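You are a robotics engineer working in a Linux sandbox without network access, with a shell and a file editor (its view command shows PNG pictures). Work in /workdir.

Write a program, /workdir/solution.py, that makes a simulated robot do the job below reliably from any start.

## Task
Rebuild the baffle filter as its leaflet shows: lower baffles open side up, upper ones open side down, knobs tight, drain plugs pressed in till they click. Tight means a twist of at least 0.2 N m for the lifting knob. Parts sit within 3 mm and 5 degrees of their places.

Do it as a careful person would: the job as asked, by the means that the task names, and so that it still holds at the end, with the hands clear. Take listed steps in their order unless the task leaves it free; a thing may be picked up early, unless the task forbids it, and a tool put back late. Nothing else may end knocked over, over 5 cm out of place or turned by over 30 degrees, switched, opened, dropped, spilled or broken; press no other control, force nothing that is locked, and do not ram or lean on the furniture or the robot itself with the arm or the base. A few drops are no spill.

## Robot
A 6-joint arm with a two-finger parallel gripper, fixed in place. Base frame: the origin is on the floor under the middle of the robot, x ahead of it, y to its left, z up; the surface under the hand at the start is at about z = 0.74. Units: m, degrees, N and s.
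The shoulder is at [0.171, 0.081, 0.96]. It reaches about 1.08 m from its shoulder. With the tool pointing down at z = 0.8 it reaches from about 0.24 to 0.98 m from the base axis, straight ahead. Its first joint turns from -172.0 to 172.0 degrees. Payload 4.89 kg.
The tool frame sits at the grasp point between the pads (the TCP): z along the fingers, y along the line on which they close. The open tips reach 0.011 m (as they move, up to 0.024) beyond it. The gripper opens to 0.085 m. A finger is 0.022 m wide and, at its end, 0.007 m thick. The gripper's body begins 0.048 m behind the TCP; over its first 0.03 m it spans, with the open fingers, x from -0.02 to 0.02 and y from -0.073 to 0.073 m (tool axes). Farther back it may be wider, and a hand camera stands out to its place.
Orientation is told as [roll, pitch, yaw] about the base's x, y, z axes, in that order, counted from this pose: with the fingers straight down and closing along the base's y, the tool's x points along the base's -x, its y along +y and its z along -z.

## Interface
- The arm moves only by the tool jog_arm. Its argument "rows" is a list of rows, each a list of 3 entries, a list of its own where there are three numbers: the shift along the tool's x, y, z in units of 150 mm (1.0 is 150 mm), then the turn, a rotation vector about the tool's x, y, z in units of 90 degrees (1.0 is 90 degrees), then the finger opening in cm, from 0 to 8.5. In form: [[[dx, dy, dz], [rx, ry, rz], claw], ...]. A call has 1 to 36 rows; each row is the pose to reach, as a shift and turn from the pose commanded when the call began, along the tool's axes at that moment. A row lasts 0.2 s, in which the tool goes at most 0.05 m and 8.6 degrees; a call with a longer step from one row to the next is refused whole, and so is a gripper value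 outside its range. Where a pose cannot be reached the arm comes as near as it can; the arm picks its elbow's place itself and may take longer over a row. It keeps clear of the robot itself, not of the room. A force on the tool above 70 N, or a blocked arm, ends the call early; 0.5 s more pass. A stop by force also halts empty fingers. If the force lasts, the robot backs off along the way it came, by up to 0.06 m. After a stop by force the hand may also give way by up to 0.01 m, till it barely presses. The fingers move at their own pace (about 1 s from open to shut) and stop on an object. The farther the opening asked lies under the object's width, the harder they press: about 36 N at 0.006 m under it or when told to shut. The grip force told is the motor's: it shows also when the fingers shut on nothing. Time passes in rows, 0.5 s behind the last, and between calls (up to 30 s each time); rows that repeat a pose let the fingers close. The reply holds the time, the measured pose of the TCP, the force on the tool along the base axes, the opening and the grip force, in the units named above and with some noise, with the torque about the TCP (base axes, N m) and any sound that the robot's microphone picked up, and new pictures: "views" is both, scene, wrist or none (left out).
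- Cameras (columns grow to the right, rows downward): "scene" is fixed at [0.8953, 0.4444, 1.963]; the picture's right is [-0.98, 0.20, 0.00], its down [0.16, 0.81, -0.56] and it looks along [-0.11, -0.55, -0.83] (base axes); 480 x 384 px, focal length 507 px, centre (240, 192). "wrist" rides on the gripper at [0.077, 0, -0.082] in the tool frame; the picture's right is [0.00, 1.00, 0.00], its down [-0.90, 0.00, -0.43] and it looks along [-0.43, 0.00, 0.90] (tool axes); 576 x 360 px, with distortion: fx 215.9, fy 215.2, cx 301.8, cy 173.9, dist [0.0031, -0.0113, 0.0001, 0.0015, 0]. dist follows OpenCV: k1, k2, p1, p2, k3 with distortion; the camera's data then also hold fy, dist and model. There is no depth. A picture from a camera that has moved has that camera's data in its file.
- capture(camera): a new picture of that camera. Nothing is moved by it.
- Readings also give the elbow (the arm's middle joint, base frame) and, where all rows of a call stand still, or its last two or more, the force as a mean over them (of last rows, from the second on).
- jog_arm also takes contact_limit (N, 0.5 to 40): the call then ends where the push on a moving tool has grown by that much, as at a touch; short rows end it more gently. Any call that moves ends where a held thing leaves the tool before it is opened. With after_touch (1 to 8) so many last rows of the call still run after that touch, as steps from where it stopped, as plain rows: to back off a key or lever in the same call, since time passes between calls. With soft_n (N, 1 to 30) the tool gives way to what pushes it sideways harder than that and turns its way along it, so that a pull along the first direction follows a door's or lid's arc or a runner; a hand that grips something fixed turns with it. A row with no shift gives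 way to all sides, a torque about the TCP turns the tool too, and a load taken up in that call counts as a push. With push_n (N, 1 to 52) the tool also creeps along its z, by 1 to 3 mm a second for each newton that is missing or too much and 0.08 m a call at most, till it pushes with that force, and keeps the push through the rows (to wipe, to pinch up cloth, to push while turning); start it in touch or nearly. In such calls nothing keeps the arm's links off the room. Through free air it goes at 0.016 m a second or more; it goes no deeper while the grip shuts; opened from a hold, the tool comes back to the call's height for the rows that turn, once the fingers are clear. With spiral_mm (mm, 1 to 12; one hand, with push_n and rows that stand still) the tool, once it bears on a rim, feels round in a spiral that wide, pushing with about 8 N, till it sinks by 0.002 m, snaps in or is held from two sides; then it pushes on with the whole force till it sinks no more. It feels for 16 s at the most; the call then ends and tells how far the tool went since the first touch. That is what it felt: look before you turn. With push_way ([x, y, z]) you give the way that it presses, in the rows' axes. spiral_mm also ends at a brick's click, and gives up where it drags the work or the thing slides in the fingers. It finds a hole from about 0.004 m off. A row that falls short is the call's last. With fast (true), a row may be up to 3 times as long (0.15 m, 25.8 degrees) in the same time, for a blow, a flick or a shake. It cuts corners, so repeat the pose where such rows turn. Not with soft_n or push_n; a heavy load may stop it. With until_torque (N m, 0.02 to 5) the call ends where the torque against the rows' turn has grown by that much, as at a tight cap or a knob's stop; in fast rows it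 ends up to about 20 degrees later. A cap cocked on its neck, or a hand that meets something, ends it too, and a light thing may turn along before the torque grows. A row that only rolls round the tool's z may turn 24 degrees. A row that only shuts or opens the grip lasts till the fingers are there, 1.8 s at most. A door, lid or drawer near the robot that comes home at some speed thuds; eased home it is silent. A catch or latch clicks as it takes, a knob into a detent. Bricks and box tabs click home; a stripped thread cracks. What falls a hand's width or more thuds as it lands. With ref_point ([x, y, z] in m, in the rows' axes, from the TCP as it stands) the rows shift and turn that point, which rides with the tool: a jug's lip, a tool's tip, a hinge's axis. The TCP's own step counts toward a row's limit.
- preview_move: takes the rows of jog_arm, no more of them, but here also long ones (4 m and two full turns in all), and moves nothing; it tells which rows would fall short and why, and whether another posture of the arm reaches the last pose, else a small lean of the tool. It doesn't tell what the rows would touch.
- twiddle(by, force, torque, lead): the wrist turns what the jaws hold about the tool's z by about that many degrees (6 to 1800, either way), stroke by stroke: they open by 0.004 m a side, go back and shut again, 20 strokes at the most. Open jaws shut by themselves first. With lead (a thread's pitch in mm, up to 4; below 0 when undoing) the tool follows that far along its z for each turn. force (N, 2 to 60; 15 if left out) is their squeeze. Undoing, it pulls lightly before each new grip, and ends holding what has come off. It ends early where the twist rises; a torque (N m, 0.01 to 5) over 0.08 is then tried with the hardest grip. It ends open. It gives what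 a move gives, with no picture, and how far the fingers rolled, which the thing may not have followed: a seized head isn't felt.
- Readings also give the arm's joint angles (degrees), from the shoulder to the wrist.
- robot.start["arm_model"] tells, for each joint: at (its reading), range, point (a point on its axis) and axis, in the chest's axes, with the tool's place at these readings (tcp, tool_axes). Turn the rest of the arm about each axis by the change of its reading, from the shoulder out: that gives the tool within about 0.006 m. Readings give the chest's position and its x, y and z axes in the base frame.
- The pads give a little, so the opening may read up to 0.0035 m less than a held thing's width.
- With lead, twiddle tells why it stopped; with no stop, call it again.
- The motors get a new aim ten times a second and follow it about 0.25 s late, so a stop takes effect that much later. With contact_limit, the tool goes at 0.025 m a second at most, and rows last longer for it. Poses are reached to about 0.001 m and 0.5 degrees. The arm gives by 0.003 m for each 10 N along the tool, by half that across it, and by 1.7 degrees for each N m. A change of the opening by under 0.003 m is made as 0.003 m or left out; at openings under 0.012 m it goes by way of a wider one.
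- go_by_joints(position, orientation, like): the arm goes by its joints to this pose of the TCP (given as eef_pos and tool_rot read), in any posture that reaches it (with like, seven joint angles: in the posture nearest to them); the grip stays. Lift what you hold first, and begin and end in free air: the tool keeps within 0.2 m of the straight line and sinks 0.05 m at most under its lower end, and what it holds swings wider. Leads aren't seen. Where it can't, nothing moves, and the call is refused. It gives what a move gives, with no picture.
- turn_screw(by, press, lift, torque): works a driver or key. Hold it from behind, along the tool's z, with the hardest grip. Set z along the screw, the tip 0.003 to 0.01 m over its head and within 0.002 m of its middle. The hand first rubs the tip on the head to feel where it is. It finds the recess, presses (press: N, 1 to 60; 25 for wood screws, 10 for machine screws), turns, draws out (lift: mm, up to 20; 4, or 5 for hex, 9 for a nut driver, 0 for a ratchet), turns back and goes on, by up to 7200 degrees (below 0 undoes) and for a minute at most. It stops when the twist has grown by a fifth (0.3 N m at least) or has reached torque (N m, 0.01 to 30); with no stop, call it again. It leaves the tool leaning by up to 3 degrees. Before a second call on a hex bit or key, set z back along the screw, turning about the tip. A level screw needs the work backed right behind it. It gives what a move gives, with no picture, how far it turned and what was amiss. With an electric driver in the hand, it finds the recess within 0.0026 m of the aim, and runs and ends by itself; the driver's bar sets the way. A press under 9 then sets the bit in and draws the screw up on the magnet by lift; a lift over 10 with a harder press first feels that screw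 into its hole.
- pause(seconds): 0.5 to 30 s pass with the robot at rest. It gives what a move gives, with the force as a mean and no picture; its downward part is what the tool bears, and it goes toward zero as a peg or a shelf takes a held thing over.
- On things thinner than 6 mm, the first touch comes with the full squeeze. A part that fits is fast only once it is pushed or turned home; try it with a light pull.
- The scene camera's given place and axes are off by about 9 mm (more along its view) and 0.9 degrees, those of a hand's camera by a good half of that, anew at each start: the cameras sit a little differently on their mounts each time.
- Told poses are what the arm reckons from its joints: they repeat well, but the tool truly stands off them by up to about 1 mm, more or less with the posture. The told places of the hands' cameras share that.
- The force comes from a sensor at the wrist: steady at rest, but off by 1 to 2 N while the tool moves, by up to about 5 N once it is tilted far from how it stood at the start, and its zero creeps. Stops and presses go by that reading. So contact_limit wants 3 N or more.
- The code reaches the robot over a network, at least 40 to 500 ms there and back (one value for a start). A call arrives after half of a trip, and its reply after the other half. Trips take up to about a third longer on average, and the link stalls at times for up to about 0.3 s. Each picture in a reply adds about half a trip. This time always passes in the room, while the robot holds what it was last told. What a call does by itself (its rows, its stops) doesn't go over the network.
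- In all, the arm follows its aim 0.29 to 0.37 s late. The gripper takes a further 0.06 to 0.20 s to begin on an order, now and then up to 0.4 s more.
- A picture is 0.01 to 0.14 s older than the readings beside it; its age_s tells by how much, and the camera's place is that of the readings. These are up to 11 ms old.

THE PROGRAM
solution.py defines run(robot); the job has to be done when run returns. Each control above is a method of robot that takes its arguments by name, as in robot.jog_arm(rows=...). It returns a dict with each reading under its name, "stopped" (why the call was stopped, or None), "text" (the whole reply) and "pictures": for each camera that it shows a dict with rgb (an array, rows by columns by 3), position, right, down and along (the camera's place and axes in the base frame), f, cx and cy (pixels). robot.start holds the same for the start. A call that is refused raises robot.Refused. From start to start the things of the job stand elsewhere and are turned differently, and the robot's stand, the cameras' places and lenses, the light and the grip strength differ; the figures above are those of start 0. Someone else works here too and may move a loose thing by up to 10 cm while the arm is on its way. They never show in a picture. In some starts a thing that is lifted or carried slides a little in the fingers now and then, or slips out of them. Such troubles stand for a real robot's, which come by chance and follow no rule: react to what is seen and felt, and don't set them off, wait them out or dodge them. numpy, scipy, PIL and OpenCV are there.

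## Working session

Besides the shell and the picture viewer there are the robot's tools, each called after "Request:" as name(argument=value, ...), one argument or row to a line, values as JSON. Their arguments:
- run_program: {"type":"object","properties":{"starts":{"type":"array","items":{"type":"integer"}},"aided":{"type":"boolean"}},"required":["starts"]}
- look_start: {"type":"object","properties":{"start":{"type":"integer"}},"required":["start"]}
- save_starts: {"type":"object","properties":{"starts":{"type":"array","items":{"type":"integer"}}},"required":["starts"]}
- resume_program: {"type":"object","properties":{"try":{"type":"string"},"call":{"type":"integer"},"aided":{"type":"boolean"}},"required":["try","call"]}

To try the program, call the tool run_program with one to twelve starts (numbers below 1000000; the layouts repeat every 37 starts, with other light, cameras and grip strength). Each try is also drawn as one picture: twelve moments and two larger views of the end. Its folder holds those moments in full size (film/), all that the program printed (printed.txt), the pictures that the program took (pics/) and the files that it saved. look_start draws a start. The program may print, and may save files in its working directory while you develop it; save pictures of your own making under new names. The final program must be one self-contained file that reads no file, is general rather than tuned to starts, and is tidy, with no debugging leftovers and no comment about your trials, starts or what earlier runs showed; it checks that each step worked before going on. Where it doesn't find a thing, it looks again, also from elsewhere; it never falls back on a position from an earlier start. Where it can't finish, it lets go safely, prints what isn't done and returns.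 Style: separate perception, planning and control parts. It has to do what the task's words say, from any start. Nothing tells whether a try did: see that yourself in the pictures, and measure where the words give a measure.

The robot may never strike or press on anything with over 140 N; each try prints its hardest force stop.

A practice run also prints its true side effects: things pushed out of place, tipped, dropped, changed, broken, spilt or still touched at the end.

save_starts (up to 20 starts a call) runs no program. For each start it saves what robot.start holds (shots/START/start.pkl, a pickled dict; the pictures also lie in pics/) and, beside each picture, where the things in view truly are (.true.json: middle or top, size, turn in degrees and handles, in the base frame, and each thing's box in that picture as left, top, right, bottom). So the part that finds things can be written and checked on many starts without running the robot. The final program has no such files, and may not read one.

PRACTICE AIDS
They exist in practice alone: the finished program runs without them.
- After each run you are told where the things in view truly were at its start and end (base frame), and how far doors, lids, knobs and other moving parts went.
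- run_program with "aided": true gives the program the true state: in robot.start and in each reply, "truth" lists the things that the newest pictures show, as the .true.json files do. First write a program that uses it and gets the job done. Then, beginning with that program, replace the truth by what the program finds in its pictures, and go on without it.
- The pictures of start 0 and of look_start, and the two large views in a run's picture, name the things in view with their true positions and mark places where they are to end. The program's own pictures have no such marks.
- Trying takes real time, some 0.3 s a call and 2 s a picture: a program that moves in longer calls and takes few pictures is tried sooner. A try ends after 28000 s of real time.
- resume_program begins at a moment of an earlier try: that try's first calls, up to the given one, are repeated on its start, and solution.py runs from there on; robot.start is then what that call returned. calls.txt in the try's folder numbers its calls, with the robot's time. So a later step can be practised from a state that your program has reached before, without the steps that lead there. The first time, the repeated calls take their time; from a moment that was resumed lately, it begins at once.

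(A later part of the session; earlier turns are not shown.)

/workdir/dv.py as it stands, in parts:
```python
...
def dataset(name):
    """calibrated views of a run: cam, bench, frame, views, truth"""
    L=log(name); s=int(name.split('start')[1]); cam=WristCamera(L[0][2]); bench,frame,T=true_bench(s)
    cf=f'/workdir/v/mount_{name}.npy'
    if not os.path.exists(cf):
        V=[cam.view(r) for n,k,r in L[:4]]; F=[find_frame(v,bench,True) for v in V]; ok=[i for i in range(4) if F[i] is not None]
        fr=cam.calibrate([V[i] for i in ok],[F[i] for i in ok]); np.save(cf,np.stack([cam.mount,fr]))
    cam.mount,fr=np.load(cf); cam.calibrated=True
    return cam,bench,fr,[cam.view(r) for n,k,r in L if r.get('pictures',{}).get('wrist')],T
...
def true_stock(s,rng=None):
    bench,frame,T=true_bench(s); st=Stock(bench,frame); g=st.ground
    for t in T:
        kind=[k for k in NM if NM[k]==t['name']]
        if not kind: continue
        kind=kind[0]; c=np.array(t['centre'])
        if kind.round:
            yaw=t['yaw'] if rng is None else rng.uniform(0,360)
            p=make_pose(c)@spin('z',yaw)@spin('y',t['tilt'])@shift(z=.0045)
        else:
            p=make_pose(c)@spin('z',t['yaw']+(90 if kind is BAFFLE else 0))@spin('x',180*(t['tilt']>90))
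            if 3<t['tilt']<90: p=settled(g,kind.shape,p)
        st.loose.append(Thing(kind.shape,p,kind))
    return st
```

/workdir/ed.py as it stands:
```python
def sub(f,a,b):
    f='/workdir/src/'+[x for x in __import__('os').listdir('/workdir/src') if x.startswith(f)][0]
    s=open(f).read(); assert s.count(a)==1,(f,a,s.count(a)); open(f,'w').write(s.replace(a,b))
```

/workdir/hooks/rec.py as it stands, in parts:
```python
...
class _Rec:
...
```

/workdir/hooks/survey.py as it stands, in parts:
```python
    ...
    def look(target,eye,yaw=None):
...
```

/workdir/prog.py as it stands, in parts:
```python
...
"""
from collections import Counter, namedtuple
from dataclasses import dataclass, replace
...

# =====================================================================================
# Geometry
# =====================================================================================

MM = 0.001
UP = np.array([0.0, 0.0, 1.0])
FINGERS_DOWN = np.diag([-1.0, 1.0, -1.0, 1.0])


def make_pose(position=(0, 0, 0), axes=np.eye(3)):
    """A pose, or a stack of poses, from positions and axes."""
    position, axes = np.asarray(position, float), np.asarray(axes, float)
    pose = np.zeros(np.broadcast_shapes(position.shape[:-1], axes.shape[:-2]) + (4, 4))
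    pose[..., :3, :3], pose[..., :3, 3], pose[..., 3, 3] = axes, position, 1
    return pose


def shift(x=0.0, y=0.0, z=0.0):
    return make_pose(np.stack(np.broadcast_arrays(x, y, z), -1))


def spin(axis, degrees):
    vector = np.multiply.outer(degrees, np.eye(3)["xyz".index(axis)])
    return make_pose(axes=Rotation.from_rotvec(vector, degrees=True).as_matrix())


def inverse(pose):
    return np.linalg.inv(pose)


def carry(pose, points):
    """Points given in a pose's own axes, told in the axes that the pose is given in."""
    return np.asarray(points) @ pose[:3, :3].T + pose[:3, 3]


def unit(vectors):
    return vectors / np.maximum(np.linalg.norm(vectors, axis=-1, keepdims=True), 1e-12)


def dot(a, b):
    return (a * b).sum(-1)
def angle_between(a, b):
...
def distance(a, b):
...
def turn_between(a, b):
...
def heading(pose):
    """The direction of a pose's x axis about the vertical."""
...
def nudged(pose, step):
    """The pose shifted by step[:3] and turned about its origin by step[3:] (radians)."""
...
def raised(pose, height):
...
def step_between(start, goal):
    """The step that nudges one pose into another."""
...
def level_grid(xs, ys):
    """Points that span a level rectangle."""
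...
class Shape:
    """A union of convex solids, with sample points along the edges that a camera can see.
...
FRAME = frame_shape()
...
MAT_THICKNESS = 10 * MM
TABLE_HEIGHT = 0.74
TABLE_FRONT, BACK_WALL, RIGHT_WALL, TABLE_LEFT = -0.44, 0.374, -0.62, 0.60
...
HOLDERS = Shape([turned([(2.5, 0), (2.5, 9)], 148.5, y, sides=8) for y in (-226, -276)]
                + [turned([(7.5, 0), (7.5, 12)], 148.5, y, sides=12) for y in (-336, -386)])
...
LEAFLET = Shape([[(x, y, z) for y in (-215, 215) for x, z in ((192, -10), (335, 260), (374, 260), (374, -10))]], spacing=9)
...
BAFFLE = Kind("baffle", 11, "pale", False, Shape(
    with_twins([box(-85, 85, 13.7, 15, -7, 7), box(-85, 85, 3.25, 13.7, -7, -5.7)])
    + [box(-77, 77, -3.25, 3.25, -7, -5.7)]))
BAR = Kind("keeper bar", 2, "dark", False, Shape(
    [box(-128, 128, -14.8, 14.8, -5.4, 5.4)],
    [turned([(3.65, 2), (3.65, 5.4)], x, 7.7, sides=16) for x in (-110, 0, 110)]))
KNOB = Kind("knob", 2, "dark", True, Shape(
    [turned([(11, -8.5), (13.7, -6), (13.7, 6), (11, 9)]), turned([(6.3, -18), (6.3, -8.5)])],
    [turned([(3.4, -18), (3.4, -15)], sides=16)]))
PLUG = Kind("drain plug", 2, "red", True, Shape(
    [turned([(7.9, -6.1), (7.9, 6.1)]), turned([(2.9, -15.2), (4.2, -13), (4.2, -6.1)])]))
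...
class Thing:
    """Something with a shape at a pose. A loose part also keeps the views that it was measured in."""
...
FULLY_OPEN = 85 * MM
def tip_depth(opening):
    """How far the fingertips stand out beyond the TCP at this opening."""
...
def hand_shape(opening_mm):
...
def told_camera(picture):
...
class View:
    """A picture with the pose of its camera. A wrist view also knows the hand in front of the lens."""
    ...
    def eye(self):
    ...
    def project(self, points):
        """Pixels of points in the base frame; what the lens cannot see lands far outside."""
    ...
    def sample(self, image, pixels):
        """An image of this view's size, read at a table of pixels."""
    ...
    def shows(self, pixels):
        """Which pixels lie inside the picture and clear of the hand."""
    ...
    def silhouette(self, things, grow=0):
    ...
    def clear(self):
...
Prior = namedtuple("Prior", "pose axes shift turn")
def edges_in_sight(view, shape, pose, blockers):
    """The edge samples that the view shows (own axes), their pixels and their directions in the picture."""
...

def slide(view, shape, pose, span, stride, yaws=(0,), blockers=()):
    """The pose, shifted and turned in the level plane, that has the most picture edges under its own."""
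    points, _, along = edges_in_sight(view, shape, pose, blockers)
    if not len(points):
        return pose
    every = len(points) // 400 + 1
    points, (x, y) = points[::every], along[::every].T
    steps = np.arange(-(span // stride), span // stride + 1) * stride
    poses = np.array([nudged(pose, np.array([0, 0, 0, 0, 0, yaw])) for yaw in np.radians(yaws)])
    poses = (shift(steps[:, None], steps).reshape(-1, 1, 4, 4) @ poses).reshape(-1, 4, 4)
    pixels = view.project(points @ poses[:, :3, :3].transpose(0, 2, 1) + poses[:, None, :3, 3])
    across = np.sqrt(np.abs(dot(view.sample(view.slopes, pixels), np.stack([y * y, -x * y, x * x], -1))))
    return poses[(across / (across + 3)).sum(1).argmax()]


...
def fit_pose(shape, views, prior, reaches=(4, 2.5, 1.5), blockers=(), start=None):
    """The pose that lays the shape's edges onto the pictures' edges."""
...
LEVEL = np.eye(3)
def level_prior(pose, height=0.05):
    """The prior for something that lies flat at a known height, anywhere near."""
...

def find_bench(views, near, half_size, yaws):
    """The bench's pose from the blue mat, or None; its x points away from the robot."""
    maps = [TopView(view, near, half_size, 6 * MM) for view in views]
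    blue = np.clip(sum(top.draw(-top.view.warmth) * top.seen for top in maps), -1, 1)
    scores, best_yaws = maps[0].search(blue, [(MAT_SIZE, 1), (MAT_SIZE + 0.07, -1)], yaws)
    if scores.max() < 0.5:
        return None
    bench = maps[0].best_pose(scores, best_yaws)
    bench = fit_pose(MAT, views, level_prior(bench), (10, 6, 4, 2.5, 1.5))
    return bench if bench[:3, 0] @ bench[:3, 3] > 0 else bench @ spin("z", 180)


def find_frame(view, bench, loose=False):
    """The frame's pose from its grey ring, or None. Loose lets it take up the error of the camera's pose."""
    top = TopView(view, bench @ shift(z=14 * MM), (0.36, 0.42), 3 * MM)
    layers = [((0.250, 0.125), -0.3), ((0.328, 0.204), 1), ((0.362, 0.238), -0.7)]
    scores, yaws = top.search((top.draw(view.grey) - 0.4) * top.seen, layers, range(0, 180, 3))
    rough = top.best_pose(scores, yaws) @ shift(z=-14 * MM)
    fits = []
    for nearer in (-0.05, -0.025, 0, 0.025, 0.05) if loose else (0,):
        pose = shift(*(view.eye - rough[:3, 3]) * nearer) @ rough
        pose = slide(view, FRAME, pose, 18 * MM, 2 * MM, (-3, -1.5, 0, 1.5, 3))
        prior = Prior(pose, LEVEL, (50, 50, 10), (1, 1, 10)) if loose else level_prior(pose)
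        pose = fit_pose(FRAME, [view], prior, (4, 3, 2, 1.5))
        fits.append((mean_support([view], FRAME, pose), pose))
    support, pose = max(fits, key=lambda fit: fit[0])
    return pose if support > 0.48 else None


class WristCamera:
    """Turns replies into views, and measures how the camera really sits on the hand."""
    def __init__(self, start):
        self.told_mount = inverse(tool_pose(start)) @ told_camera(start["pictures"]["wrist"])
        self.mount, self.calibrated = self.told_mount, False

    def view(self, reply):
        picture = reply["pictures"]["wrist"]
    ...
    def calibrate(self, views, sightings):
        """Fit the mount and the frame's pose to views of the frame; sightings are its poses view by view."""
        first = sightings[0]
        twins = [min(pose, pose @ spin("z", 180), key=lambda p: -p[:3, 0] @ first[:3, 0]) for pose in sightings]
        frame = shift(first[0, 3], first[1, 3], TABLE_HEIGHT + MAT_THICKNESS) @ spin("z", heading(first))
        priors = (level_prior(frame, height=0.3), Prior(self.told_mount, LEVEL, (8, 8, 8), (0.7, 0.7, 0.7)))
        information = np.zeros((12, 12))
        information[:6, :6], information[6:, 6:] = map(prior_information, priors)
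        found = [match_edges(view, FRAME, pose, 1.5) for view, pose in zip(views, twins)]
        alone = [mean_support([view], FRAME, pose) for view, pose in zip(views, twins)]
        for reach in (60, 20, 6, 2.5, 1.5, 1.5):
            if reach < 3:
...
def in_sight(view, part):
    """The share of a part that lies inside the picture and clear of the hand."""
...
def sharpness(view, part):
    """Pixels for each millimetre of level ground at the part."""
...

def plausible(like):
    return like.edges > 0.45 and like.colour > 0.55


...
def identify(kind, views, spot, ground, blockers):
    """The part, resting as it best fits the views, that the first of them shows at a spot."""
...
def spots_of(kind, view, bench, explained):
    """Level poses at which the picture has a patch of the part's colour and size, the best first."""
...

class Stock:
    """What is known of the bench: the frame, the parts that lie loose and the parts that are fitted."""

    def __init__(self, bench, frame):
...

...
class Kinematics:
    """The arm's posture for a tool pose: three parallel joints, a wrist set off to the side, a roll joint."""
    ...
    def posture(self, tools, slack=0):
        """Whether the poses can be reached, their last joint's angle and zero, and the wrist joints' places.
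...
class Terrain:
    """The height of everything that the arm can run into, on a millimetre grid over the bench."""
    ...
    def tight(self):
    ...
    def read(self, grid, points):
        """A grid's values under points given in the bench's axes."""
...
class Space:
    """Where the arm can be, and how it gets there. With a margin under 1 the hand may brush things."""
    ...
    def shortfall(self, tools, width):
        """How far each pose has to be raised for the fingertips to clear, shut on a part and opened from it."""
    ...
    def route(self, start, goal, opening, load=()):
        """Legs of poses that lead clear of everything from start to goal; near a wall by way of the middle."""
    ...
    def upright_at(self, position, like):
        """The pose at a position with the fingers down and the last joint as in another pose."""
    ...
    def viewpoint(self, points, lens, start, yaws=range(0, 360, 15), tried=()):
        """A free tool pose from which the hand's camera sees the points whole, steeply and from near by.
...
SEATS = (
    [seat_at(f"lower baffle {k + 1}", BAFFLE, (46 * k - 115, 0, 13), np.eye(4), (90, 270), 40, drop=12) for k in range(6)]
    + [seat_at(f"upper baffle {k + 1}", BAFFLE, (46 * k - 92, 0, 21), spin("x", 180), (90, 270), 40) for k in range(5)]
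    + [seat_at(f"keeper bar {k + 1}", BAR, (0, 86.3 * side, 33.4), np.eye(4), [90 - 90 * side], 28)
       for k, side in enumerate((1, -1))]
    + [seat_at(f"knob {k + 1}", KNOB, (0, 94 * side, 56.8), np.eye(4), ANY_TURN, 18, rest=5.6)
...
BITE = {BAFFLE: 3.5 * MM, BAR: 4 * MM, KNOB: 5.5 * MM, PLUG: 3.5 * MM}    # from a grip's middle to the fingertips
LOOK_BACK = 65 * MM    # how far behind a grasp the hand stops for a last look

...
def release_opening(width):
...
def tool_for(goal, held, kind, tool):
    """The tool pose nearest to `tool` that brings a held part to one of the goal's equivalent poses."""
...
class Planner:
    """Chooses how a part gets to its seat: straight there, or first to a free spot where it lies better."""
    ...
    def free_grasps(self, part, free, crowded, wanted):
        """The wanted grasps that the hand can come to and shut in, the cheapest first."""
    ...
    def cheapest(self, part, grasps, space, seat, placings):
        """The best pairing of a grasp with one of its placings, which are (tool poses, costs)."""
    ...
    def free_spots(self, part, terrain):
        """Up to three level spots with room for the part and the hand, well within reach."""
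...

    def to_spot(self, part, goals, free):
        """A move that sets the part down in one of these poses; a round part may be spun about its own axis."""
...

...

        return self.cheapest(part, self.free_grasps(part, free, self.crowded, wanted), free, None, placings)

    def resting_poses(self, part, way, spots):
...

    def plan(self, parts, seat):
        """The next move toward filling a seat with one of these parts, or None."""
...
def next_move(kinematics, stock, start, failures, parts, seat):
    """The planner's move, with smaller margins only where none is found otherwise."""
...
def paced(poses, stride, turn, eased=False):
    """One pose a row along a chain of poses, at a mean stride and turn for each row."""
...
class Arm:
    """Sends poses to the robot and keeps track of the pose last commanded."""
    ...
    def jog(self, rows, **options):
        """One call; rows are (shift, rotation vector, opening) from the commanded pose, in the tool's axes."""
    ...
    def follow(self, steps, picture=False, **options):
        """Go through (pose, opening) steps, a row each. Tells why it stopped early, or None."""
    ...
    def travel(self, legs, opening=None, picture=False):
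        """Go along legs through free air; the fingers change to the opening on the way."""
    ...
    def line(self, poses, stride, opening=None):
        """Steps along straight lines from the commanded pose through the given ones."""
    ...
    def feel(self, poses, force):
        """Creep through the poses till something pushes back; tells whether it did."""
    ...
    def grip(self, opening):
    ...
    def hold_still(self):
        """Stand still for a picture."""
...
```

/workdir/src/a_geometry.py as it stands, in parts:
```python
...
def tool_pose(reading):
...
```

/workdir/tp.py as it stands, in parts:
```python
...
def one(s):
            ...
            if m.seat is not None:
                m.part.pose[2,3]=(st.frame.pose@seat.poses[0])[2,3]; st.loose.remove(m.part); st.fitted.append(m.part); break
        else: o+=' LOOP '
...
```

```bash
cd /workdir && python3 - <<'EOF'
from ed import sub
sub('b_','''def slide(view, shape, pose, span, stride, yaws=(0,), blockers=()):
    """The pose, shifted and turned in the level plane, that has the most picture edges under its own."""
    points, _, along = edges_in_sight(view, shape, pose, blockers)
    if not len(points):
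        return pose
    every = len(points) // 400 + 1
    points, (x, y) = points[::every], along[::every].T
    steps = np.arange(-(span // stride), span // stride + 1) * stride
    poses = np.array([nudged(pose, np.array([0, 0, 0, 0, 0, yaw])) for yaw in np.radians(yaws)])
    poses = (shift(steps[:, None], steps).reshape(-1, 1, 4, 4) @ poses).reshape(-1, 4, 4)
    pixels = view.project(points @ poses[:, :3, :3].transpose(0, 2, 1) + poses[:, None, :3, 3])
    across = np.sqrt(np.abs(dot(view.sample(view.slopes, pixels), np.stack([y * y, -x * y, x * x], -1))))
    return poses[(across / (across + 3)).sum(1).argmax()]
''','''def edge_scores(view, shape, pose, poses, blockers=()):
    """For each of the poses near `pose`, how much picture edge lies under the shape's edges (0 to 1)."""
    points, _, along = edges_in_sight(view, shape, pose, blockers)
    if not len(points):
        return np.zeros(len(poses))
    every = len(points) // 400 + 1
    points, (x, y) = points[::every], along[::every].T
    pixels = view.project(points @ poses[:, :3, :3].transpose(0, 2, 1) + poses[:, None, :3, 3])
    across = np.sqrt(np.abs(dot(view.sample(view.slopes, pixels), np.stack([y * y, -x * y, x * x], -1))))
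    return (across / (across + 3)).mean(1)


def slide(view, shape, pose, span, stride, yaws=(0,), blockers=()):
    """The pose, shifted and turned in the level plane, that has the most picture edges under its own."""
    steps = np.arange(-(span // stride), span // stride + 1) * stride
    poses = np.array([nudged(pose, np.array([0, 0, 0, 0, 0, yaw])) for yaw in np.radians(yaws)])
    poses = (shift(steps[:, None], steps).reshape(-1, 1, 4, 4) @ poses).reshape(-1, 4, 4)
    scores = edge_scores(view, shape, pose, poses, blockers)
    return poses[scores.argmax()] if scores.any() else pose
''')
sub('c_','''def find_frame(view, bench, loose=False):
    """The frame's pose from its grey ring, or None. Loose lets it take up the error of the camera's pose."""''',
'''def find_frame(view, bench, shape=FRAME, like=None, blockers=()):
    """The frame's pose from its grey ring, or None.

    `like` is its earlier pose. At the first sighting there is none, and the pose takes up the camera's error.
    """''')
sub('c_','''    fits = []
    for nearer in (-0.05, -0.025, 0, 0.025, 0.05) if loose else (0,):
        pose = shift(*(view.eye - rough[:3, 3]) * nearer) @ rough
        pose = slide(view, FRAME, pose, 18 * MM, 2 * MM, (-3, -1.5, 0, 1.5, 3))
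        prior = Prior(pose, LEVEL, (50, 50, 10), (1, 1, 10)) if loose else level_prior(pose)
        pose = fit_pose(FRAME, [view], prior, (4, 3, 2, 1.5))
        fits.append((mean_support([view], FRAME, pose), pose))
''','''    rough = rough if like is None else twin_nearest(rough, like)
    fits = []
    for nearer in (-0.05, -0.025, 0, 0.025, 0.05) if like is None else (0,):
        pose = shift(*(view.eye - rough[:3, 3]) * nearer) @ rough
        pose = slide(view, shape, pose, 18 * MM, 2 * MM, (-3, -1.5, 0, 1.5, 3), blockers)
        prior = Prior(pose, LEVEL, (50, 50, 10), (1, 1, 10)) if like is None else level_prior(pose)
        pose = fit_pose(shape, [view], prior, (4, 3, 2, 1.5), blockers)
        fits.append((mean_support([view], shape, pose, blockers), pose))
''')
sub('c_','''def find_bench(''','''def twin_nearest(pose, like):
    return pose if pose[:3, 0] @ like[:3, 0] > 0 else pose @ spin("z", 180)


def find_bench(''')
sub('c_','''        twins = [min(pose, pose @ spin("z", 180), key=lambda p: -p[:3, 0] @ first[:3, 0]) for pose in sightings]
''','''        twins = [twin_nearest(pose, first) for pose in sightings]
''')
sub('c_','''        self.mount, self.calibrated = self.told_mount, False
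''','''        self.mount, self.calibrated = self.told_mount, False
        self.lens = View(start["pictures"]["wrist"], self.told_mount, Thing(hand_shape(FULLY_OPEN / MM), np.eye(4)))
''')
sub('d_','''def plausible(like):
    return like.edges > 0.45 and like.colour > 0.55
''','''def plausible(like):
    return like.edges > 0.45 and like.colour > 0.55 or like.edges > 0.37 and like.colour > 0.85
''')
s=open('src/d_parts.py').read()
s=s[:s.index('class Stock:')]+'''def measure_held(view, kind, held):
    """The pose of the part in the jaws, in the tool's axes, when it was last at `held`; and its edge support."""
    tool, shape = view.hand.pose, kind.shape
    expected, pads = tool @ held, tool @ shift(z=0.02)
    x, z, pitch = np.array(list(product(range(-12, 13), range(-3, 9), range(-12, 13, 2)))).T
    poses = pads @ shift(x * MM, 0, z * MM) @ spin("y", pitch) @ inverse(pads) @ expected
    scores = edge_scores(view, shape, expected, poses) - 0.006 * np.sqrt(x * x + z * z + pitch * pitch)
    fits = []
    for start, spread, bonus in ((expected, 1, 0.05), (poses[scores.argmax()], 3, 0)):
        prior = Prior(expected, tool[:3, :3], (spread, 0.4, 0.7 * spread), (1.5, 2 * spread, 1))
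        pose = fit_pose(shape, [view], prior, (3, 2, 1.5), start=start)
        fits.append((mean_support([view], shape, pose), bonus, inverse(tool) @ pose))
    support, _, held = max(fits, key=lambda fit: fit[0] + fit[1])
    return held, support


def well_measured(part):
    """A tilted part or one at a step needs two views from different sides."""
    tilt = angle_between(part.pose[:3, 2], UP)
    level = abs(tilt - 90 * round(tilt / 90)) < (8 if part.kind.round else 1.5)
    sights = np.array([view.eye for view in part.views]) - part.position
    return level or angle_between(sights, sights[0]).max() > 15


class Stock:
    """What is known of the bench: the frame, the seats that are filled and the parts that lie loose."""

    def __init__(self, bench, frame):
        self.bench, self.frame = bench, Thing(FRAME, frame)
        self.loose, self.filled = [], []

    @property
    def assembly(self):
        """The frame and the parts that are in it."""
        return [self.frame] + [Thing(seat.kind.shape, self.frame.pose @ seat.poses[0]) for seat in self.filled]

    def terrain(self, without=None):
        others = [part for part in self.loose if part is not without]
        return Terrain(self.bench, [Thing(HOLDERS, self.bench), *self.assembly, *others])

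    def suited(self, seat):
        """The loose parts that can fill a seat; a baffle has to lie the right way up for it."""
        upward = seat.poses[0, 2, 2]
        return [part for part in self.loose if part.kind is seat.kind and (part.kind.round or part.pose[2, 2] * upward > 0.5)]

    def track_frame(self, view, held=()):
        """Fit the frame anew where it was last seen. Tells whether it is still there."""
        blockers = [*self.assembly[1:], *held]
        fits = []
        for start in (self.frame.pose, slide(view, FRAME, self.frame.pose, 6 * MM, 1.5 * MM, (-1, 0, 1), blockers)):
            prior = Prior(self.frame.pose, LEVEL, (2, 2, 0.2), (0.05, 0.05, 0.5))
            pose = fit_pose(FRAME, [view], prior, (3, 2, 1.5), blockers, start)
            fits.append((mean_support([view], FRAME, pose, blockers) - 0.03 * len(fits), pose))
        support, pose = max(fits, key=lambda fit: fit[0])
        if support > 0.4:
            self.frame.pose = shift(pose[0, 3], pose[1, 3], self.frame.pose[2, 3]) @ spin("z", heading(pose))
        return support > 0.4

    def refind_frame(self, view, held=()):
        """Look for the frame, with what is in it, all over the mat. Tells whether it was found."""
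        into_frame = inverse(self.frame.pose)
        whole = Shape([carry(into_frame @ thing.pose, corners) / MM for thing in self.assembly
                       for corners in thing.shape.corners], spacing=2.5)
        pose = find_frame(view, self.bench, whole, self.frame.pose, held)
        if pose is not None:
            self.frame.pose = pose
        return pose is not None

    def shows_seated(self, view, seat, height=0):
        """Whether the view shows a part in this seat, or standing this much above it."""
        kind, blockers = seat.kind, [thing for thing, other in zip(self.assembly, [None, *self.filled]) if other is not seat]
        place = raised(self.frame.pose @ seat.poses[0], height)
        pose = fit_pose(kind.shape, [view], Prior(place, LEVEL, (0.7, 0.7, 2), (2, 2, 1)), (4, 3, 2, 1.5), blockers)
        like = likeness(view, Thing(kind.shape, pose, kind), blockers)
        return like.edges > 0.35 and distance(pose, place) < 2.7 * MM and angle_between(pose[:3, 2], place[:3, 2]) < 5

    def measure(self, part, view, ground):
        """Fit a loose part anew where it was last seen. Tells whether it is still there."""
        top, blockers = 0 if part.kind.round else part.shape.size[2] / 2, self.assembly
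        spot = make_pose(part.position + UP * top) @ spin("z", heading(part.pose))
        fits = [identify(part.kind, views, spot, ground, blockers) for views in ([view], [view, *part.views[:2]])]
        alone, joint = (likeness(view, fit, blockers) for fit in fits)
        fit, like = (fits[1], joint) if joint.edges > alone.edges - 0.15 else (fits[0], alone)
        if plausible(like):
            part.pose, part.views = fit.pose, fit.views
        return plausible(like)

    def update(self, view, target=None):
        """Take in a view: check the parts that it should show, measure the target, add parts that are new."""
        blockers = self.assembly
        ground = Terrain(self.bench, blockers)
        for part in list(self.loose):
            sharper = sharpness(view, part) / max((sharpness(earlier, part) for earlier in part.views), default=0.1)
            due = in_sight(view, part) > 0.8 and sharper > 0.6 and (
                sharper > 1.15 or not plausible(likeness(view, part, blockers)))
            if (due or part is target) and not self.measure(part, view, ground):
                self.loose.remove(part)
        explained = view.silhouette([Thing(LEAFLET, self.bench), *blockers, *self.loose], 1)
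        for kind in (BAR, BAFFLE, KNOB, PLUG):
            for spot in spots_of(kind, view, self.bench, explained):
                part = identify(kind, [view], spot, ground, blockers)
                outline = view.silhouette([part], 1)
                if plausible(likeness(view, part, blockers)) and explained[outline].mean() < 0.45:
                    explained = explained | outline
                    if in_sight(view, part) > 0.9 and sharpness(view, part) > 0.35:
                        self.loose.append(part)
'''
open('src/d_parts.py','w').write(s)
sub('h_','np.eye(4), (90, 270), 40, drop=12)','np.eye(4), (90, 270), 48, drop=12)')
open('src/m_control.py','a').write('''
    def wind(self, to_roll, opening, advance=0.0, **options):
        """Roll the tool about its z till the last joint reads this angle. Tells why it stopped early, or None."""
        angle = to_roll - self.roll
        shares = np.linspace(0, 1, int(abs(angle) / 23.5) + 2)
        rows = [((0, 0, advance * angle / 360 * share), (0, 0, angle * share), opening) for share in shares]
        return self.jog(rows if opening != self.opening else rows[1:], **options)["stopped"]

    def twist(self, degrees):
        """Turn the tool a little about its z; gives the torque that resists the turn."""
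        self.jog([((0, 0, 0), (0, 0, degrees), self.opening)])
        return -self.tool[:3, 2] @ self.reading["torque"]

    def push(self, force):
        """Press along the tool's z with this force for a while and come off again; gives what was heard."""
        pressed = self.jog([((0, 0, 0), (0, 0, 0), self.opening)] * 15, push_n=force)
        self.jog([((0, 0, -back), (0, 0, 0), self.opening) for back in (0.02, 0.04, 0.06, 0.06, 0.06)])
        self.aim = self.tool
        return str(pressed.get("heard") or "")
''')
open('src/t_job.py','w').write('''

# =====================================================================================
# Job
# =====================================================================================

class Setback(Exception):
    """A step did not work and may be tried again."""


class Stuck(Exception):
    """The job cannot go on."""


# Stretches of the bench (x range, y range) that the hand's camera takes in at one look.
USUAL_PLACES = [((-0.22, 0.27), (0.18, 0.48)), ((0.03, 0.2), (-0.18, 0.18)),
                ((-0.25, 0.25), (-0.42, -0.15)), ((-0.3, 0.33), (-0.6, -0.38))]
OTHER_PLACES = [((0.1, 0.35), (-0.55, -0.22)), ((-0.42, -0.15), (-0.58, -0.2)), ((-0.42, -0.15), (-0.2, 0.2)),
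                ((-0.42, -0.15), (0.2, 0.58)), ((-0.2, 0.15), (0.4, 0.6)), ((0.1, 0.35), (0.22, 0.58)),
                ((-0.2, 0.08), (-0.24, 0.24))]


class Scout:
    """Takes the hand about the bench and keeps the stock up to date from what its camera sees."""

    def __init__(self, robot):
        self.robot, self.arm = robot, Arm(robot)
        self.camera, self.kinematics = WristCamera(robot.start), Kinematics(robot.start)
        self.stock = None
        self.eyes = defaultdict(list)

    def space(self):
        return Space(self.kinematics, self.stock.terrain())

    def view(self):
        return self.camera.view(self.arm.reading)

    def go(self, goal, opening=None, load=(), space=None):
        """Travel to a pose and give the view from there."""
        width = self.arm.width if opening is None else max(opening, self.arm.width)
        legs = (space or self.space()).route(self.arm.aim, goal, width, load)
        if legs is None:
            raise Setback("there is no free way")
        self.arm.travel(legs, opening, picture=True)
        return self.view()

    def look_at(self, points, space=None, **wishes):
        """A view of the points, or None if the camera cannot get to see them."""
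        space = space or self.space()
        goal = space.viewpoint(points, self.camera.lens, self.arm.aim, **wishes)
        return None if goal is None else self.go(goal, FULLY_OPEN, space=space)

    def look_over(self, place):
        """A view of a stretch of the bench, each time from another side."""
        view = self.look_at(carry(self.stock.bench, level_grid(*place)), tried=self.eyes[place])
        if view is not None:
            self.eyes[place].append(view.eye)
        return view

    def find_bench(self):
        picture = self.robot.start["pictures"]["scene"]
        for _ in range(3):
            bench = find_bench([View(picture, told_camera(picture))], shift(0.55, 0, TABLE_HEIGHT + MAT_THICKNESS),
                               (0.7, 1.1), range(0, 180, 3))
            if bench is not None:
                return bench
            self.arm.travel([np.stack([self.arm.aim, raised(self.arm.aim, 0.05) @ shift(x=0.08)])])
            picture = self.robot.capture(camera="scene")["pictures"]["scene"]
        raise Stuck("the mat is not in sight")

    def find_frame(self, bench):
        """Look at the frame from several sides, which also shows how the camera sits. Gives its pose and the views."""
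        space, views, sightings = Space(self.kinematics, Terrain(bench, [])), [], []
        over_frame = bench @ shift(x=-0.065)
        for count, side in enumerate((None, 90, 0, -90, -45, 45, 0, 90, 0, -90)):
            outline = carry(over_frame, level_grid((-0.11, 0.11), (-0.17, 0.17)))
            view = self.view() if side is None else self.look_at(outline, space, yaws=[heading(bench) + side])
            sighting = None if view is None else find_frame(view, bench)
            if sighting is not None:
                views, sightings = [*views[-3:], view], [*sightings[-3:], sighting]
                over_frame = sighting @ spin("z", 90)
            if len(views) >= 3 and count % 3 == 0:
                frame = self.camera.calibrate(views, sightings)
                if frame is not None:
                    return frame, views
        raise Stuck("the frame is not found")

    def survey(self):
        bench = self.find_bench()
        frame, frame_views = self.find_frame(bench)
        self.stock = Stock(bench, frame)
        views = [view for view in map(self.look_over, USUAL_PLACES[::-1]) if view is not None]
        closer = find_bench(frame_views + views, bench, (0.3, 0.56), np.arange(-4, 4.1, 0.5))
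        self.stock.bench = bench if closer is None else closer
        for view in sorted(views, key=lambda view: abs(carry(inverse(bench), view.eye)[1])):
            self.stock.update(view)

    def search(self, seat, near):
        """Look about, nearest places first, till a part for the seat turns up that was not known."""
        known = self.stock.suited(seat)
        x, y, _ = carry(inverse(self.stock.bench), near)
        around = ((x - 0.13, min(x + 0.13, BACK_WALL)), (max(y - 0.13, RIGHT_WALL), y + 0.13))
        places = sorted(USUAL_PLACES + OTHER_PLACES, key=lambda place: np.linalg.norm(np.mean(place, 1) - (x, y)))
        for place in [around, *places]:
            view = self.look_over(place)
            if view is not None:
                self.stock.update(view)
            if any(part not in known for part in self.stock.suited(seat)):
                return

    def refind_frame(self, held, load):
        """Rise above the mat and find the frame where it now stands."""
        space = self.space()
        for x, y in ((-0.15, 0), (-0.15, 0.1), (-0.15, -0.1), (-0.03, 0)):
            above = space.upright_at(carry(self.stock.bench, (x, y, 0.24)), self.arm.aim)
            self.arm.travel([np.stack([self.arm.aim, raised(self.arm.aim, max(above[2, 3] - self.arm.aim[2, 3], 0))])])
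            view = self.go(above, load=load)
            if self.stock.refind_frame(view, [Thing(held.shape, view.hand.pose @ held.pose)]):
                return
        raise Stuck("the frame is no longer found")


class Fitter:
    """Picks parts up and brings them to their seats."""

    TRIES = 10
    NUDGES = ((0, 0), (0, 0), (1.5, 0), (-1.5, 0), (0, 1.5), (0, -1.5))

    def __init__(self, scout):
        self.scout, self.arm, self.stock = scout, scout.arm, scout.stock
        self.failures, self.last_seen = [], {}
        self.held = self.grasp = None    # the part in the jaws, posed in the tool's axes, and how it was taken

    @property
    def load(self):
        return [carry(self.held.pose, self.held.shape.points[::5])]

    def plan(self, parts, seat):
        return next_move(self.scout.kinematics, self.stock, self.arm.aim, self.failures, parts, seat)

    def choose(self, seat):
        """The next move for a seat; if no known part allows one, look for more."""
        move = self.plan(self.stock.suited(seat), seat)
        if move is None:
            self.scout.search(seat, self.last_seen.get(seat.kind, self.stock.frame.position))
            move = self.plan(self.stock.suited(seat), seat)
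        if move is None:
            raise Setback(f"no {seat.kind.name} is found that the hand can take")
        return move

    def approach(self, move, seat):
        """Come up to the part and measure it from near by. Gives the move as it then has to be."""
        part = move.part
        for _ in range(4):
            self.last_seen[part.kind] = part.position
            self.stock.update(self.scout.go(move.grasp.tool @ shift(z=-LOOK_BACK), move.grasp.opening), part)
            if part in self.stock.loose and not well_measured(part):
                view = self.scout.look_at(carry(part.pose, part.shape.points[::20]), tried=[part.views[0].eye])
                if view is not None:
                    self.stock.update(view, part)
            if part not in self.stock.suited(seat):
                raise Setback(f"the {part.kind.name} is not as it was seen")
            move = self.plan([part], seat)
            if move is None:
                raise Setback(f"the {part.kind.name} cannot be taken")
            behind = move.grasp.tool @ shift(z=-LOOK_BACK)
            if distance(behind, self.arm.aim) < 0.03 and turn_between(behind, self.arm.aim) < 20:
                return move
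        self.scout.go(behind, move.grasp.opening)
        return move

    def pick(self, move):
        arm, grasp = self.arm, move.grasp
        behind = grasp.tool @ shift(z=-LOOK_BACK)
        if grasp.opening != arm.opening or distance(behind, arm.aim) > 4 * MM:
            arm.follow(arm.line([behind], 0.02, grasp.opening))
        if arm.feel([grasp.tool @ shift(z=-LOOK_BACK / 2), grasp.tool], 5):
            if distance(arm.tool, grasp.tool) > 3 * MM:
                self.failures.append(grasp.tool)
                arm.follow(arm.line([behind], 0.02))
                raise Setback(f"the fingers met something beside the {move.part.kind.name}")
            arm.follow(arm.line([raised(arm.aim, 0.5 * MM)], 0.02))
        short = (inverse(arm.tool) @ grasp.tool)[:3, 3] * (1, 0, 1)
        arm.grip(0)
        if not self.grips(grasp):
            self.failures.append(grasp.tool)
            arm.follow([(arm.aim, grasp.opening)] + arm.line([behind], 0.02, grasp.opening))
            raise Setback(f"the jaws missed the {move.part.kind.name}")
        self.stock.loose.remove(move.part)
        self.held, self.grasp = replace(move.part, pose=shift(*short) @ grasp.held), grasp

    def grips(self, grasp):
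        return -3.8 * MM < self.arm.width - grasp.width < 2 * MM

    def bring(self, goal):
        """Carry the part to a tool pose and see how it sits in the jaws there."""
        view = self.scout.go(goal, load=self.load)
        self.held.pose, support = measure_held(view, self.held.kind, self.held.pose)
        if not self.grips(self.grasp) or support < 0.2:
            raise Setback(f"the {self.held.kind.name} is not in the jaws as it was")
        return view

    def let_go(self):
        """Open the jaws and draw back. Gives the part where it was left and the view of it."""
        arm, opening = self.arm, release_opening(self.grasp.width)
        part, self.held = replace(self.held, pose=arm.tool @ self.held.pose, views=()), None
        self.last_seen[part.kind] = part.position
        arm.grip(opening)
        away = [arm.aim @ shift(z=-12 * MM), arm.aim @ shift(z=-LOOK_BACK)]
        if arm.follow(arm.line(away[:1], 6 * MM) + [(pose, opening) for pose in paced(np.stack(away), 0.03, 6)], True):
            arm.hold_still()
        return part, self.scout.view()

    def set_down(self, move):
        """Put the part on a free spot and measure it there."""
        kind, place = self.held.kind, move.tool @ move.grasp.held
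        self.bring(raised(move.tool, 25 * MM))
        goal = tool_for(place[None], self.held.pose, kind, move.tool)
        goal = goal if self.scout.kinematics.posture(goal, slack=1).reachable else move.tool
        self.arm.feel([raised(goal, 12 * MM), raised(goal, -4 * MM)], 4)
        part, view = self.let_go()
        self.stock.loose.append(part)
        self.stock.update(view, part)

    def line_up(self, seat, tool):
        """Hold the part over its seat and measure both. Gives the tool pose that brings it to rest there."""
        for _ in range(3):
            view = self.bring(raised(tool, seat.hover))
            found = self.stock.track_frame(view, [Thing(self.held.shape, view.hand.pose @ self.held.pose)])
            if not found:
                self.scout.refind_frame(self.held, self.load)
            tool = tool_for(raised(self.stock.frame.pose @ seat.poses, seat.rest), self.held.pose, seat.kind, tool)
            if not self.scout.space().fits(raised(tool, seat.drop + 5 * MM)[None], [self.grasp.width])[0]:
                raise Setback(f"the {seat.kind.name} cannot be seated as it is held")
            if found:
                return tool
        raise Setback("the frame cannot be measured")

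    def insert(self, seat, tool):
        """Lower the part till it, or a finger, comes to rest; it has to be in its seat by then."""
        for x, y in self.NUDGES:
            tool = self.line_up(seat, tool)
            aim = tool @ shift(x * MM, y * MM)
            drop = min(self.scout.space().shortfall(aim[None], self.grasp.width)[0], seat.drop)
            touched = self.arm.feel([raised(aim, seat.hover - 8 * MM), raised(aim, drop - 2.5 * MM)], 5)
            if self.arm.tool[2, 3] - aim[2, 3] < drop + 2 * MM:
                if touched:
                    self.arm.follow(self.arm.line([raised(self.arm.aim, 0.3 * MM)], 0.02))
                return
            self.arm.follow(self.arm.line([raised(self.arm.aim, 15 * MM)], 8 * MM))
        raise Setback(f"the {seat.name} does not go in")

    def screw_on(self):
        """Run the knob down its stud stroke by stroke, then tighten it."""
        arm, width = self.arm, self.grasp.width
        centred = make_pose(carry(arm.tool, self.held.position) + UP * (tip_depth(width) - BITE[KNOB])) @ FINGERS_DOWN
        arm.grip(release_opening(width))
        arm.follow(arm.line([centred @ spin("z", heading(centred) - heading(arm.aim))], 5 * MM))
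        turned = 0
        for _ in range(30):
            if arm.roll > 100:
                arm.wind(-165, release_opening(width))
            before = arm.roll
            stopped = arm.wind(165, width - 4.4 * MM, advance=THREAD_PITCH, until_torque=0.15)
            turned += arm.roll - before
            if stopped and self.tightens():
                return
            if turned > 12 * 360:
                break
        raise Setback("the knob does not take on its thread")

    def tightens(self):
        """Turn the knob on in small steps with a hard grip. Tells whether it got tight."""
        arm, torques = self.arm, []
        arm.grip(release_opening(self.grasp.width))
        if arm.roll > 60:
            arm.wind(arm.roll - 110, arm.opening)
        free = np.mean([arm.twist(0) for _ in range(4)])
        arm.grip(0)
        while arm.roll < 165 and (len(torques) < 10 or np.mean(torques[-4:]) > 0.07):
            torques.append(arm.twist(3) - free)
            if np.mean(torques[-2:]) > TIGHT and np.mean([arm.twist(0) for _ in range(4)]) - free > TIGHT:
                return True
        return False

    def press_home(self, seat):
        """Press the plug that stands in its socket with shut fingers, till it clicks."""
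        arm, space = self.arm, self.scout.space()
        for _ in range(3):
            top = carry(self.stock.frame.pose @ seat.poses[0], (0, 0, 6.1 * MM + tip_depth(0)))
            tools = make_pose(top) @ spin("z", range(0, 360, 15)) @ FINGERS_DOWN
            tools = tools[space.fits(raised(tools, 2 * MM), [0])]
            if not len(tools):
                break
            tool = tools[np.abs(self.scout.kinematics.posture(tools).roll - arm.roll).argmin()]
            arm.travel(space.route(arm.aim, raised(tool, 25 * MM), arm.width), 0)
            arm.feel([raised(tool, -MM)], 4)
            clicked = "snap" in arm.push(50) or "click" in arm.reading["text"]
            arm.follow([(arm.aim, 0.03)], picture=True)
            if self.stock.shows_seated(self.scout.view(), seat) or clicked:
                return True
        return False

    def fit(self, move):
        """Bring the part in the jaws to its seat and make it fast there. Tells whether it is seen to sit."""
        seat = move.seat
        self.insert(seat, move.tool)
        if seat.kind is KNOB:
            self.screw_on()
        part, view = self.let_go()
        self.stock.track_frame(view, [part])
        if seat.kind is PLUG:
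            return self.stock.shows_seated(view, seat, seat.rest) and self.press_home(seat)
        return self.stock.shows_seated(view, seat)

    def free_hand(self):
        """After a setback: rise, and put down whatever is still in the jaws."""
        arm = self.arm
        arm.follow(arm.line([raised(arm.aim, 0.03)], 0.015))
        if self.held is None:
            return
        self.last_seen[self.held.kind] = carry(arm.tool, self.held.position)
        if arm.width < self.grasp.width - 20 * MM or arm.width < 5 * MM:
            self.held = None
            return
        grasp = self.grasp._replace(tool=arm.aim, held=self.held.pose)
        move = Planner(self.scout.kinematics, self.stock, arm.aim).put_away(self.held, grasp)
        if move is None:
            raise Stuck(f"there is no room to put the {self.held.kind.name} down")
        self.set_down(move)

    def fill(self, seat):
        """Go on, through setbacks, till a part sits in this seat."""
        reason = "it took too many moves"
        for _ in range(self.TRIES):
            try:
                move = self.approach(self.choose(seat), seat)
                self.pick(move)
                if move.seat is None:
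                    self.set_down(move)
                elif self.fit(move):
                    self.stock.filled.append(seat)
                    return
                else:
                    raise Setback(f"the {seat.name} is not seen in its seat")
            except (Setback, Interrupted) as setback:
                reason = str(setback)
                print(f"{seat.name}: {reason}")
                self.free_hand()
        raise Stuck(reason)


def run(robot):
    scout = Scout(robot)
    try:
        scout.survey()
        fitter = Fitter(scout)
        for seat in SEATS:
            fitter.fill(seat)
    except (Stuck, Setback, Interrupted, robot.Refused) as trouble:
        print(f"Stopped: {trouble}.")
    arm = scout.arm
    arm.follow(arm.line([raised(arm.aim, 0.08)], 0.03))
    filled = scout.stock.filled if scout.stock else []
    missing = [seat.name for seat in SEATS if not any(seat is other for other in filled)]
    print(f"Not done: {', '.join(missing)}." if missing else "The filter is rebuilt.")
''')
sub('a_','from collections import Counter, namedtuple','from collections import Counter, defaultdict, namedtuple')
sub('h_','''LOOK_BACK = 65 * MM''','''THREAD_PITCH = 1 * MM
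TIGHT = 0.29    # N m; the leaflet asks for 0.2
LOOK_BACK = 65 * MM''')
sub('h_','''    def plan(self, parts, seat):''','''    def put_away(self, part, grasp):
        """A move that sets a part that is in the jaws down on a free spot, the way up that it nearest has."""
        now = replace(part, pose=grasp.tool @ grasp.held)
        ways = [np.eye(4), spin("x", 180)] + ([spin("y", 90)] if part.kind.round else [])
        spots = self.free_spots(now, self.crowded.terrain)
        for way in sorted(ways, key=lambda way: abs(way[2, 2] - now.pose[2, 2])):
            move = self.to_spot(now, self.resting_poses(now, way, spots), self.crowded, [grasp])
            if move is not None:
                return move
        return None

    def plan(self, parts, seat):''')
sub('h_','''    def to_spot(self, part, goals, free):''','''    def to_spot(self, part, goals, free, grasps=None):''')
sub('h_','''        return self.cheapest(part, self.free_grasps(part, free, self.crowded, wanted), free, None, placings)''',
'''        return self.cheapest(part, grasps or self.free_grasps(part, free, self.crowded, wanted), free, None, placings)''')
EOF
sed -i 's/find_frame(v,bench,True)/find_frame(v,bench)/' dv.py; sed -i 's/st.fitted.append(m.part)/st.filled.append(seat)/' tp.py; sed -i 's/g=st.ground/g=Terrain(bench,[st.frame])/' dv.py
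cat > hooks/dbg.py <<'EOF'

# ---- development tracing ----
_run=run; _T=open('trace.txt','w'); _R=[None]
def _say(*a): print(f"[{_R[0].n} t{_A[0].reading['time_s']:.0f}]" if _A[0] else '',*a,file=_T,flush=True)
_A=[None]
def _wrap(owner,name,fmt):
    g=globals(); fn=getattr(owner,name) if owner else g[name]
    def w(*a,**k):
        try: r=fn(*a,**k)
        except Exception as e: _say(name,'RAISED',type(e).__name__,str(e)[:150]); raise
        try:
            t=fmt(r,*a,**k)
            if t is not None: _say(name,t)
        except Exception as e: _say(name,'fmt',repr(e))
        return r
    if owner: setattr(owner,name,w)
    else: g[name]=w
def _mm(v): return np.round(np.asarray(v)*1000,1).tolist()
def _d(a,b,axes=np.eye(3)):
    s=step_between(a,b); return f"d{_mm(s[:3]@axes)} r{np.round(np.degrees(s[3:]@axes),1).tolist()}"
def _p(p): return f"{p.kind.name[:6]}{np.round(p.position*1000).astype(int).tolist()}/{angle_between(p.pose[:3,2],UP):.0f}"
_ai=Arm.__init__
def _init(s,r): _ai(s,r); _A[0]=s
Arm.__init__=_init
_wrap(Scout,'survey',lambda r,s:' '.join(map(_p,s.stock.loose))+f" frame {_mm(s.stock.frame.position)} {heading(s.stock.frame.pose):.2f} in bench {_mm(carry(inverse(s.stock.bench),s.stock.frame.position))}")
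_wrap(Scout,'search',lambda r,s,seat,near:' '.join(map(_p,s.stock.loose)))
_wrap(Fitter,'approach',lambda m,s,mv,seat:f"{seat.name} {_p(m.part)} {'STAGE ' if m.seat is None else ''}lean {angle_between(m.grasp.tool[:3,2],-UP):.0f}>{angle_between(m.tool[:3,2],-UP):.0f} w{m.grasp.width*1000:.0f}+{(m.grasp.opening-m.grasp.width)*1000:.0f} cost {m.cost:.1f}")
_wrap(Fitter,'pick',lambda r,s,m:f"w {s.arm.width*1000:.1f} {_d(m.grasp.held,s.held.pose)}")
_wrap(None,'measure_held',lambda r,v,k,h:f"{_d(h,r[0])} s{r[1]:.2f}")
_ms=mean_support; _S=[]
def mean_support(*a,**k): r=_ms(*a,**k); _S.append(r); return r
_tf=Stock.track_frame
def _track(s,*a):
    b=s.frame.pose; r=_tf(s,*a); _say('frame',r,_d(b,s.frame.pose),np.round(_S[-2:],2)); return r
Stock.track_frame=_track
_lk=likeness; _L=[None]
def likeness(v,p,b=()): r=_lk(v,p,b); _L[0]=(r,p); return r
_wrap(Stock,'shows_seated',lambda r,s,v,seat,h=0:f"{r} {_d(raised(s.frame.pose@seat.poses[0],h),_L[0][1].pose,s.frame.pose[:3,:3])} e{_L[0][0].edges:.2f} c{_L[0][0].colour:.2f}")
_wrap(Arm,'feel',lambda r,s,poses,f:f"{r} left {_mm(poses[-1][:3,3]-s.tool[:3,3])} F{s.reading['force']}")
_wrap(Arm,'push',lambda r,s,f:repr(r))
_tw=Arm.twist; _TQ=[]
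def _twist(s,d): r=_tw(s,d); _TQ.append(f"{r:.2f}"+('' if d else '*')); return r
Arm.twist=_twist
def _tq(r,s): t=' '.join(_TQ); _TQ.clear(); return f"{r} {t}"
_wrap(Fitter,'tightens',_tq)
_wrap(Arm,'wind',lambda r,s,to,op,advance=0,**k:(f"{s.roll:.0f} {(r or '')[:50]}" if r else None))
_wrap(Arm,'jog',lambda r,s,rows,**k:(f"heard {r['heard']}" if r.get('heard') else (r['stopped'][:120] if r['stopped'] and 'contact_limit' not in k and 'until_torque' not in k else None)))
for _n in ('fit','set_down','free_hand','insert','screw_on'): _wrap(Fitter,_n,lambda r,*a:None)
def run(robot):
    _R[0]=robot=robot if hasattr(robot,'n') else _Rec(robot)
    _run(robot); _say('end')
EOF
./build.sh dbg; export OMP_NUM_THREADS=1 OPENBLAS_NUM_THREADS=1; python3 tp.py 5 8; python3 -m pyflakes prog.py 2>&1 | head
```

```text
5: ............... dr[S 0>0 w16+16] dr[57>33 w16+16] - 2s max 0.7
8: .............. KN[S 57>33 w27+16] KN[S 48>42 w27+16] . dr[S 0>0 w16+16] dr[60>30 w16+16] - 3s max 1.0
python3.13: No module named pyflakes
```

```bash
cd /workdir && export OMP_NUM_THREADS=1 OPENBLAS_NUM_THREADS=1 && cat > tq.py <<'EOF'
from dv import *
for s in (0,5,7,26):
    st=true_stock(s); r=load(f'shots/{s}/start.pkl'); kin=Kinematics(r); here=tool_pose(r); cam=WristCamera(r); sp=Space(kin,st.terrain()); o=f'{s} yaw {heading(st.bench):.0f}: '
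    jobs=[(carry(st.bench@shift(-0.065),level_grid((-0.11,0.11),(-0.17,0.17))),dict(yaws=[heading(st.bench)+a])) for a in (90,0,-90)]+[(carry(st.bench,level_grid(*p)),{}) for p in USUAL_PLACES[::-1]+OTHER_PLACES]
    t=time.time()
    for pts,k in jobs:
        g=sp.viewpoint(pts,cam.lens,here,**k)
        if g is None: o+='NONE '; continue
        seen=cam.lens.shows(cam.lens.project(carry(inverse(g),pts))).mean(); e=(g@cam.mount)[:3,3]-pts.mean(0)
        o+=f"[{seen:.2f} d{np.linalg.norm(e):.2f} a{angle_between(e,UP):.0f} q{kin.posture(g).roll:.0f}{'' if sp.route(here,g,.085) else ' NOROUTE'}] "; here=g
    print(o,round(time.time()-t,1))
EOF
python3 tq.py
```

```text
0 yaw -45: [1.00 d0.30 a8 q-78] [1.00 d0.25 a1 q5] [1.00 d0.30 a8 q90] [1.00 d0.30 a1 q-113] [0.92 d0.21 a4 q-95] [1.00 d0.25 a13 q-157] [0.96 d0.41 a4 q-167] [1.00 d0.35 a4 q-167] [1.00 d0.30 a1 q-30] [1.00 d0.30 a1 q7] [1.00 d0.30 a1 q36] [1.00 d0.25 a13 q119] [1.00 d0.35 a25 q140] [0.92 d0.21 a4 q4]  0.2
5 yaw 0: [1.00 d0.30 a8 q-82] [1.00 d0.25 a0 q1] [1.00 d0.30 a8 q84] [1.00 d0.35 a12 q51] [0.92 d0.21 a4 q51] [1.00 d0.21 a0 q1] [1.00 d0.35 a8 q-59] [1.00 d0.35 a4 q-157] [1.00 d0.30 a0 q-43] [1.00 d0.30 a0 q1] [1.00 d0.30 a0 q38] [1.00 d0.25 a0 q123] [0.96 d0.35 a4 q142] [0.92 d0.21 a4 q1]  0.2
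7 yaw 0: [1.00 d0.30 a8 q-87] [1.00 d0.25 a1 q-3] [1.00 d0.30 a8 q77] [1.00 d0.30 a11 q44] [0.92 d0.21 a4 q45] [1.00 d0.21 a1 q-3] [1.00 d0.35 a1 q-57] [1.00 d0.30 a11 q-28] [1.00 d0.30 a1 q-51] [1.00 d0.30 a1 q-5] [1.00 d0.30 a1 q37] [1.00 d0.25 a1 q121] [0.96 d0.35 a4 q105] [0.92 d0.21 a4 q-3]  0.2
26 yaw 0: [1.00 d0.30 a8 q-87] [1.00 d0.25 a1 q-3] [1.00 d0.30 a8 q79] [1.00 d0.30 a11 q47] [0.92 d0.21 a4 q48] [1.00 d0.21 a1 q-3] [1.00 d0.35 a1 q-59] [0.96 d0.25 a13 q148] [1.00 d0.30 a1 q107] [1.00 d0.30 a1 q-5] [1.00 d0.30 a1 q35] [1.00 d0.25 a1 q119] [0.96 d0.35 a4 q121] [0.92 d0.21 a4 q-3]  0.3
```

Request:
run_program(
  starts=[5],
  aided=true,
)

```text
start 5: the program ran to its end; ended at 164 s after 66 calls; force stops 0; side effects: baffle low3 is still touched; picture: runs/011_start5/film.png
truly, at the start (base frame, m): baffle middle [0.535, 0.445, 0.757], turned 0.0 degrees; baffle middle [0.595, 0.445, 0.757], turned 0.0 degrees; baffle middle [0.658, 0.512, 0.757], turned -9.0 degrees; baffle middle [0.715, 0.445, 0.757], turned 0.0 degrees; baffle middle [0.775, 0.445, 0.757], turned 0.0 degrees; baffle middle [0.852, 0.51, 0.757], turned -178.0 degrees; baffle middle [0.535, -0.155, 0.757], turned -180.0 degrees; baffle middle [0.595, -0.155, 0.757], turned -180.0 degrees; baffle middle [0.655, -0.155, 0.757], turned -180.0 degrees; baffle middle [0.715, -0.155, 0.757], turned -180.0 degrees; baffle middle [0.775, -0.155, 0.757], turned -180.0 degrees; keeper bar middle [0.769, 0.145, 0.755], turned -90.0 degrees; keeper bar middle [0.831, 0.145, 0.755], turned 90.0 degrees; lifting knob middle [0.811, -0.043, 0.763], turned 4.0 degrees; lifting knob middle [0.754, -0.306, 0.753], turned -164.0 degrees; drain plug middle [0.84, -0.293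, 0.758], turned 132.0 degrees
truly, at the end (base frame, m): baffle middle [0.62, 0.03, 0.763], turned -90.0 degrees; baffle middle [0.658, 0.512, 0.757], turned -9.0 degrees; baffle middle [0.678, 0.075, 0.909], turned -90.0 degrees; baffle middle [0.775, 0.445, 0.757], turned 0.0 degrees; baffle middle [0.852, 0.51, 0.757], turned -178.0 degrees; baffle middle [0.535, -0.155, 0.757], turned -180.0 degrees; baffle middle [0.595, -0.155, 0.757], turned -180.0 degrees; baffle middle [0.655, -0.155, 0.757], turned -180.0 degrees; baffle middle [0.715, -0.155, 0.757], turned -180.0 degrees; baffle middle [0.775, -0.155, 0.757], turned -180.0 degrees; keeper bar middle [0.769, 0.145, 0.755], turned -90.0 degrees; keeper bar middle [0.831, 0.145, 0.755], turned 90.0 degrees; lifting knob middle [0.811, -0.043, 0.763], turned 4.0 degrees; lifting knob middle [0.754, -0.306, 0.753], turned -164.0 degrees; drain plug middle [0.841, -0.291, 0.758], turned 65.0 degrees; drain plug middle [0.659, -0.304, 0.748], turned 172.0 degrees
lower baffle 2: the lower baffle 2 does not go in
lower baffle 2: the baffle is not as it was seen
lower baffle 2: the lower baffle 2 does not go in
Stopped: there is no room to put the baffle down.
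Not done: lower baffle 2, lower baffle 3, lower baffle 4, lower baffle 5, lower baffle 6, upper baffle 1, upper baffle 2, upper baffle 3, upper baffle 4, upper baffle 5, keeper bar 1, keeper bar 2, knob 1, knob 2, drain plug 1, drain plug 2.
```

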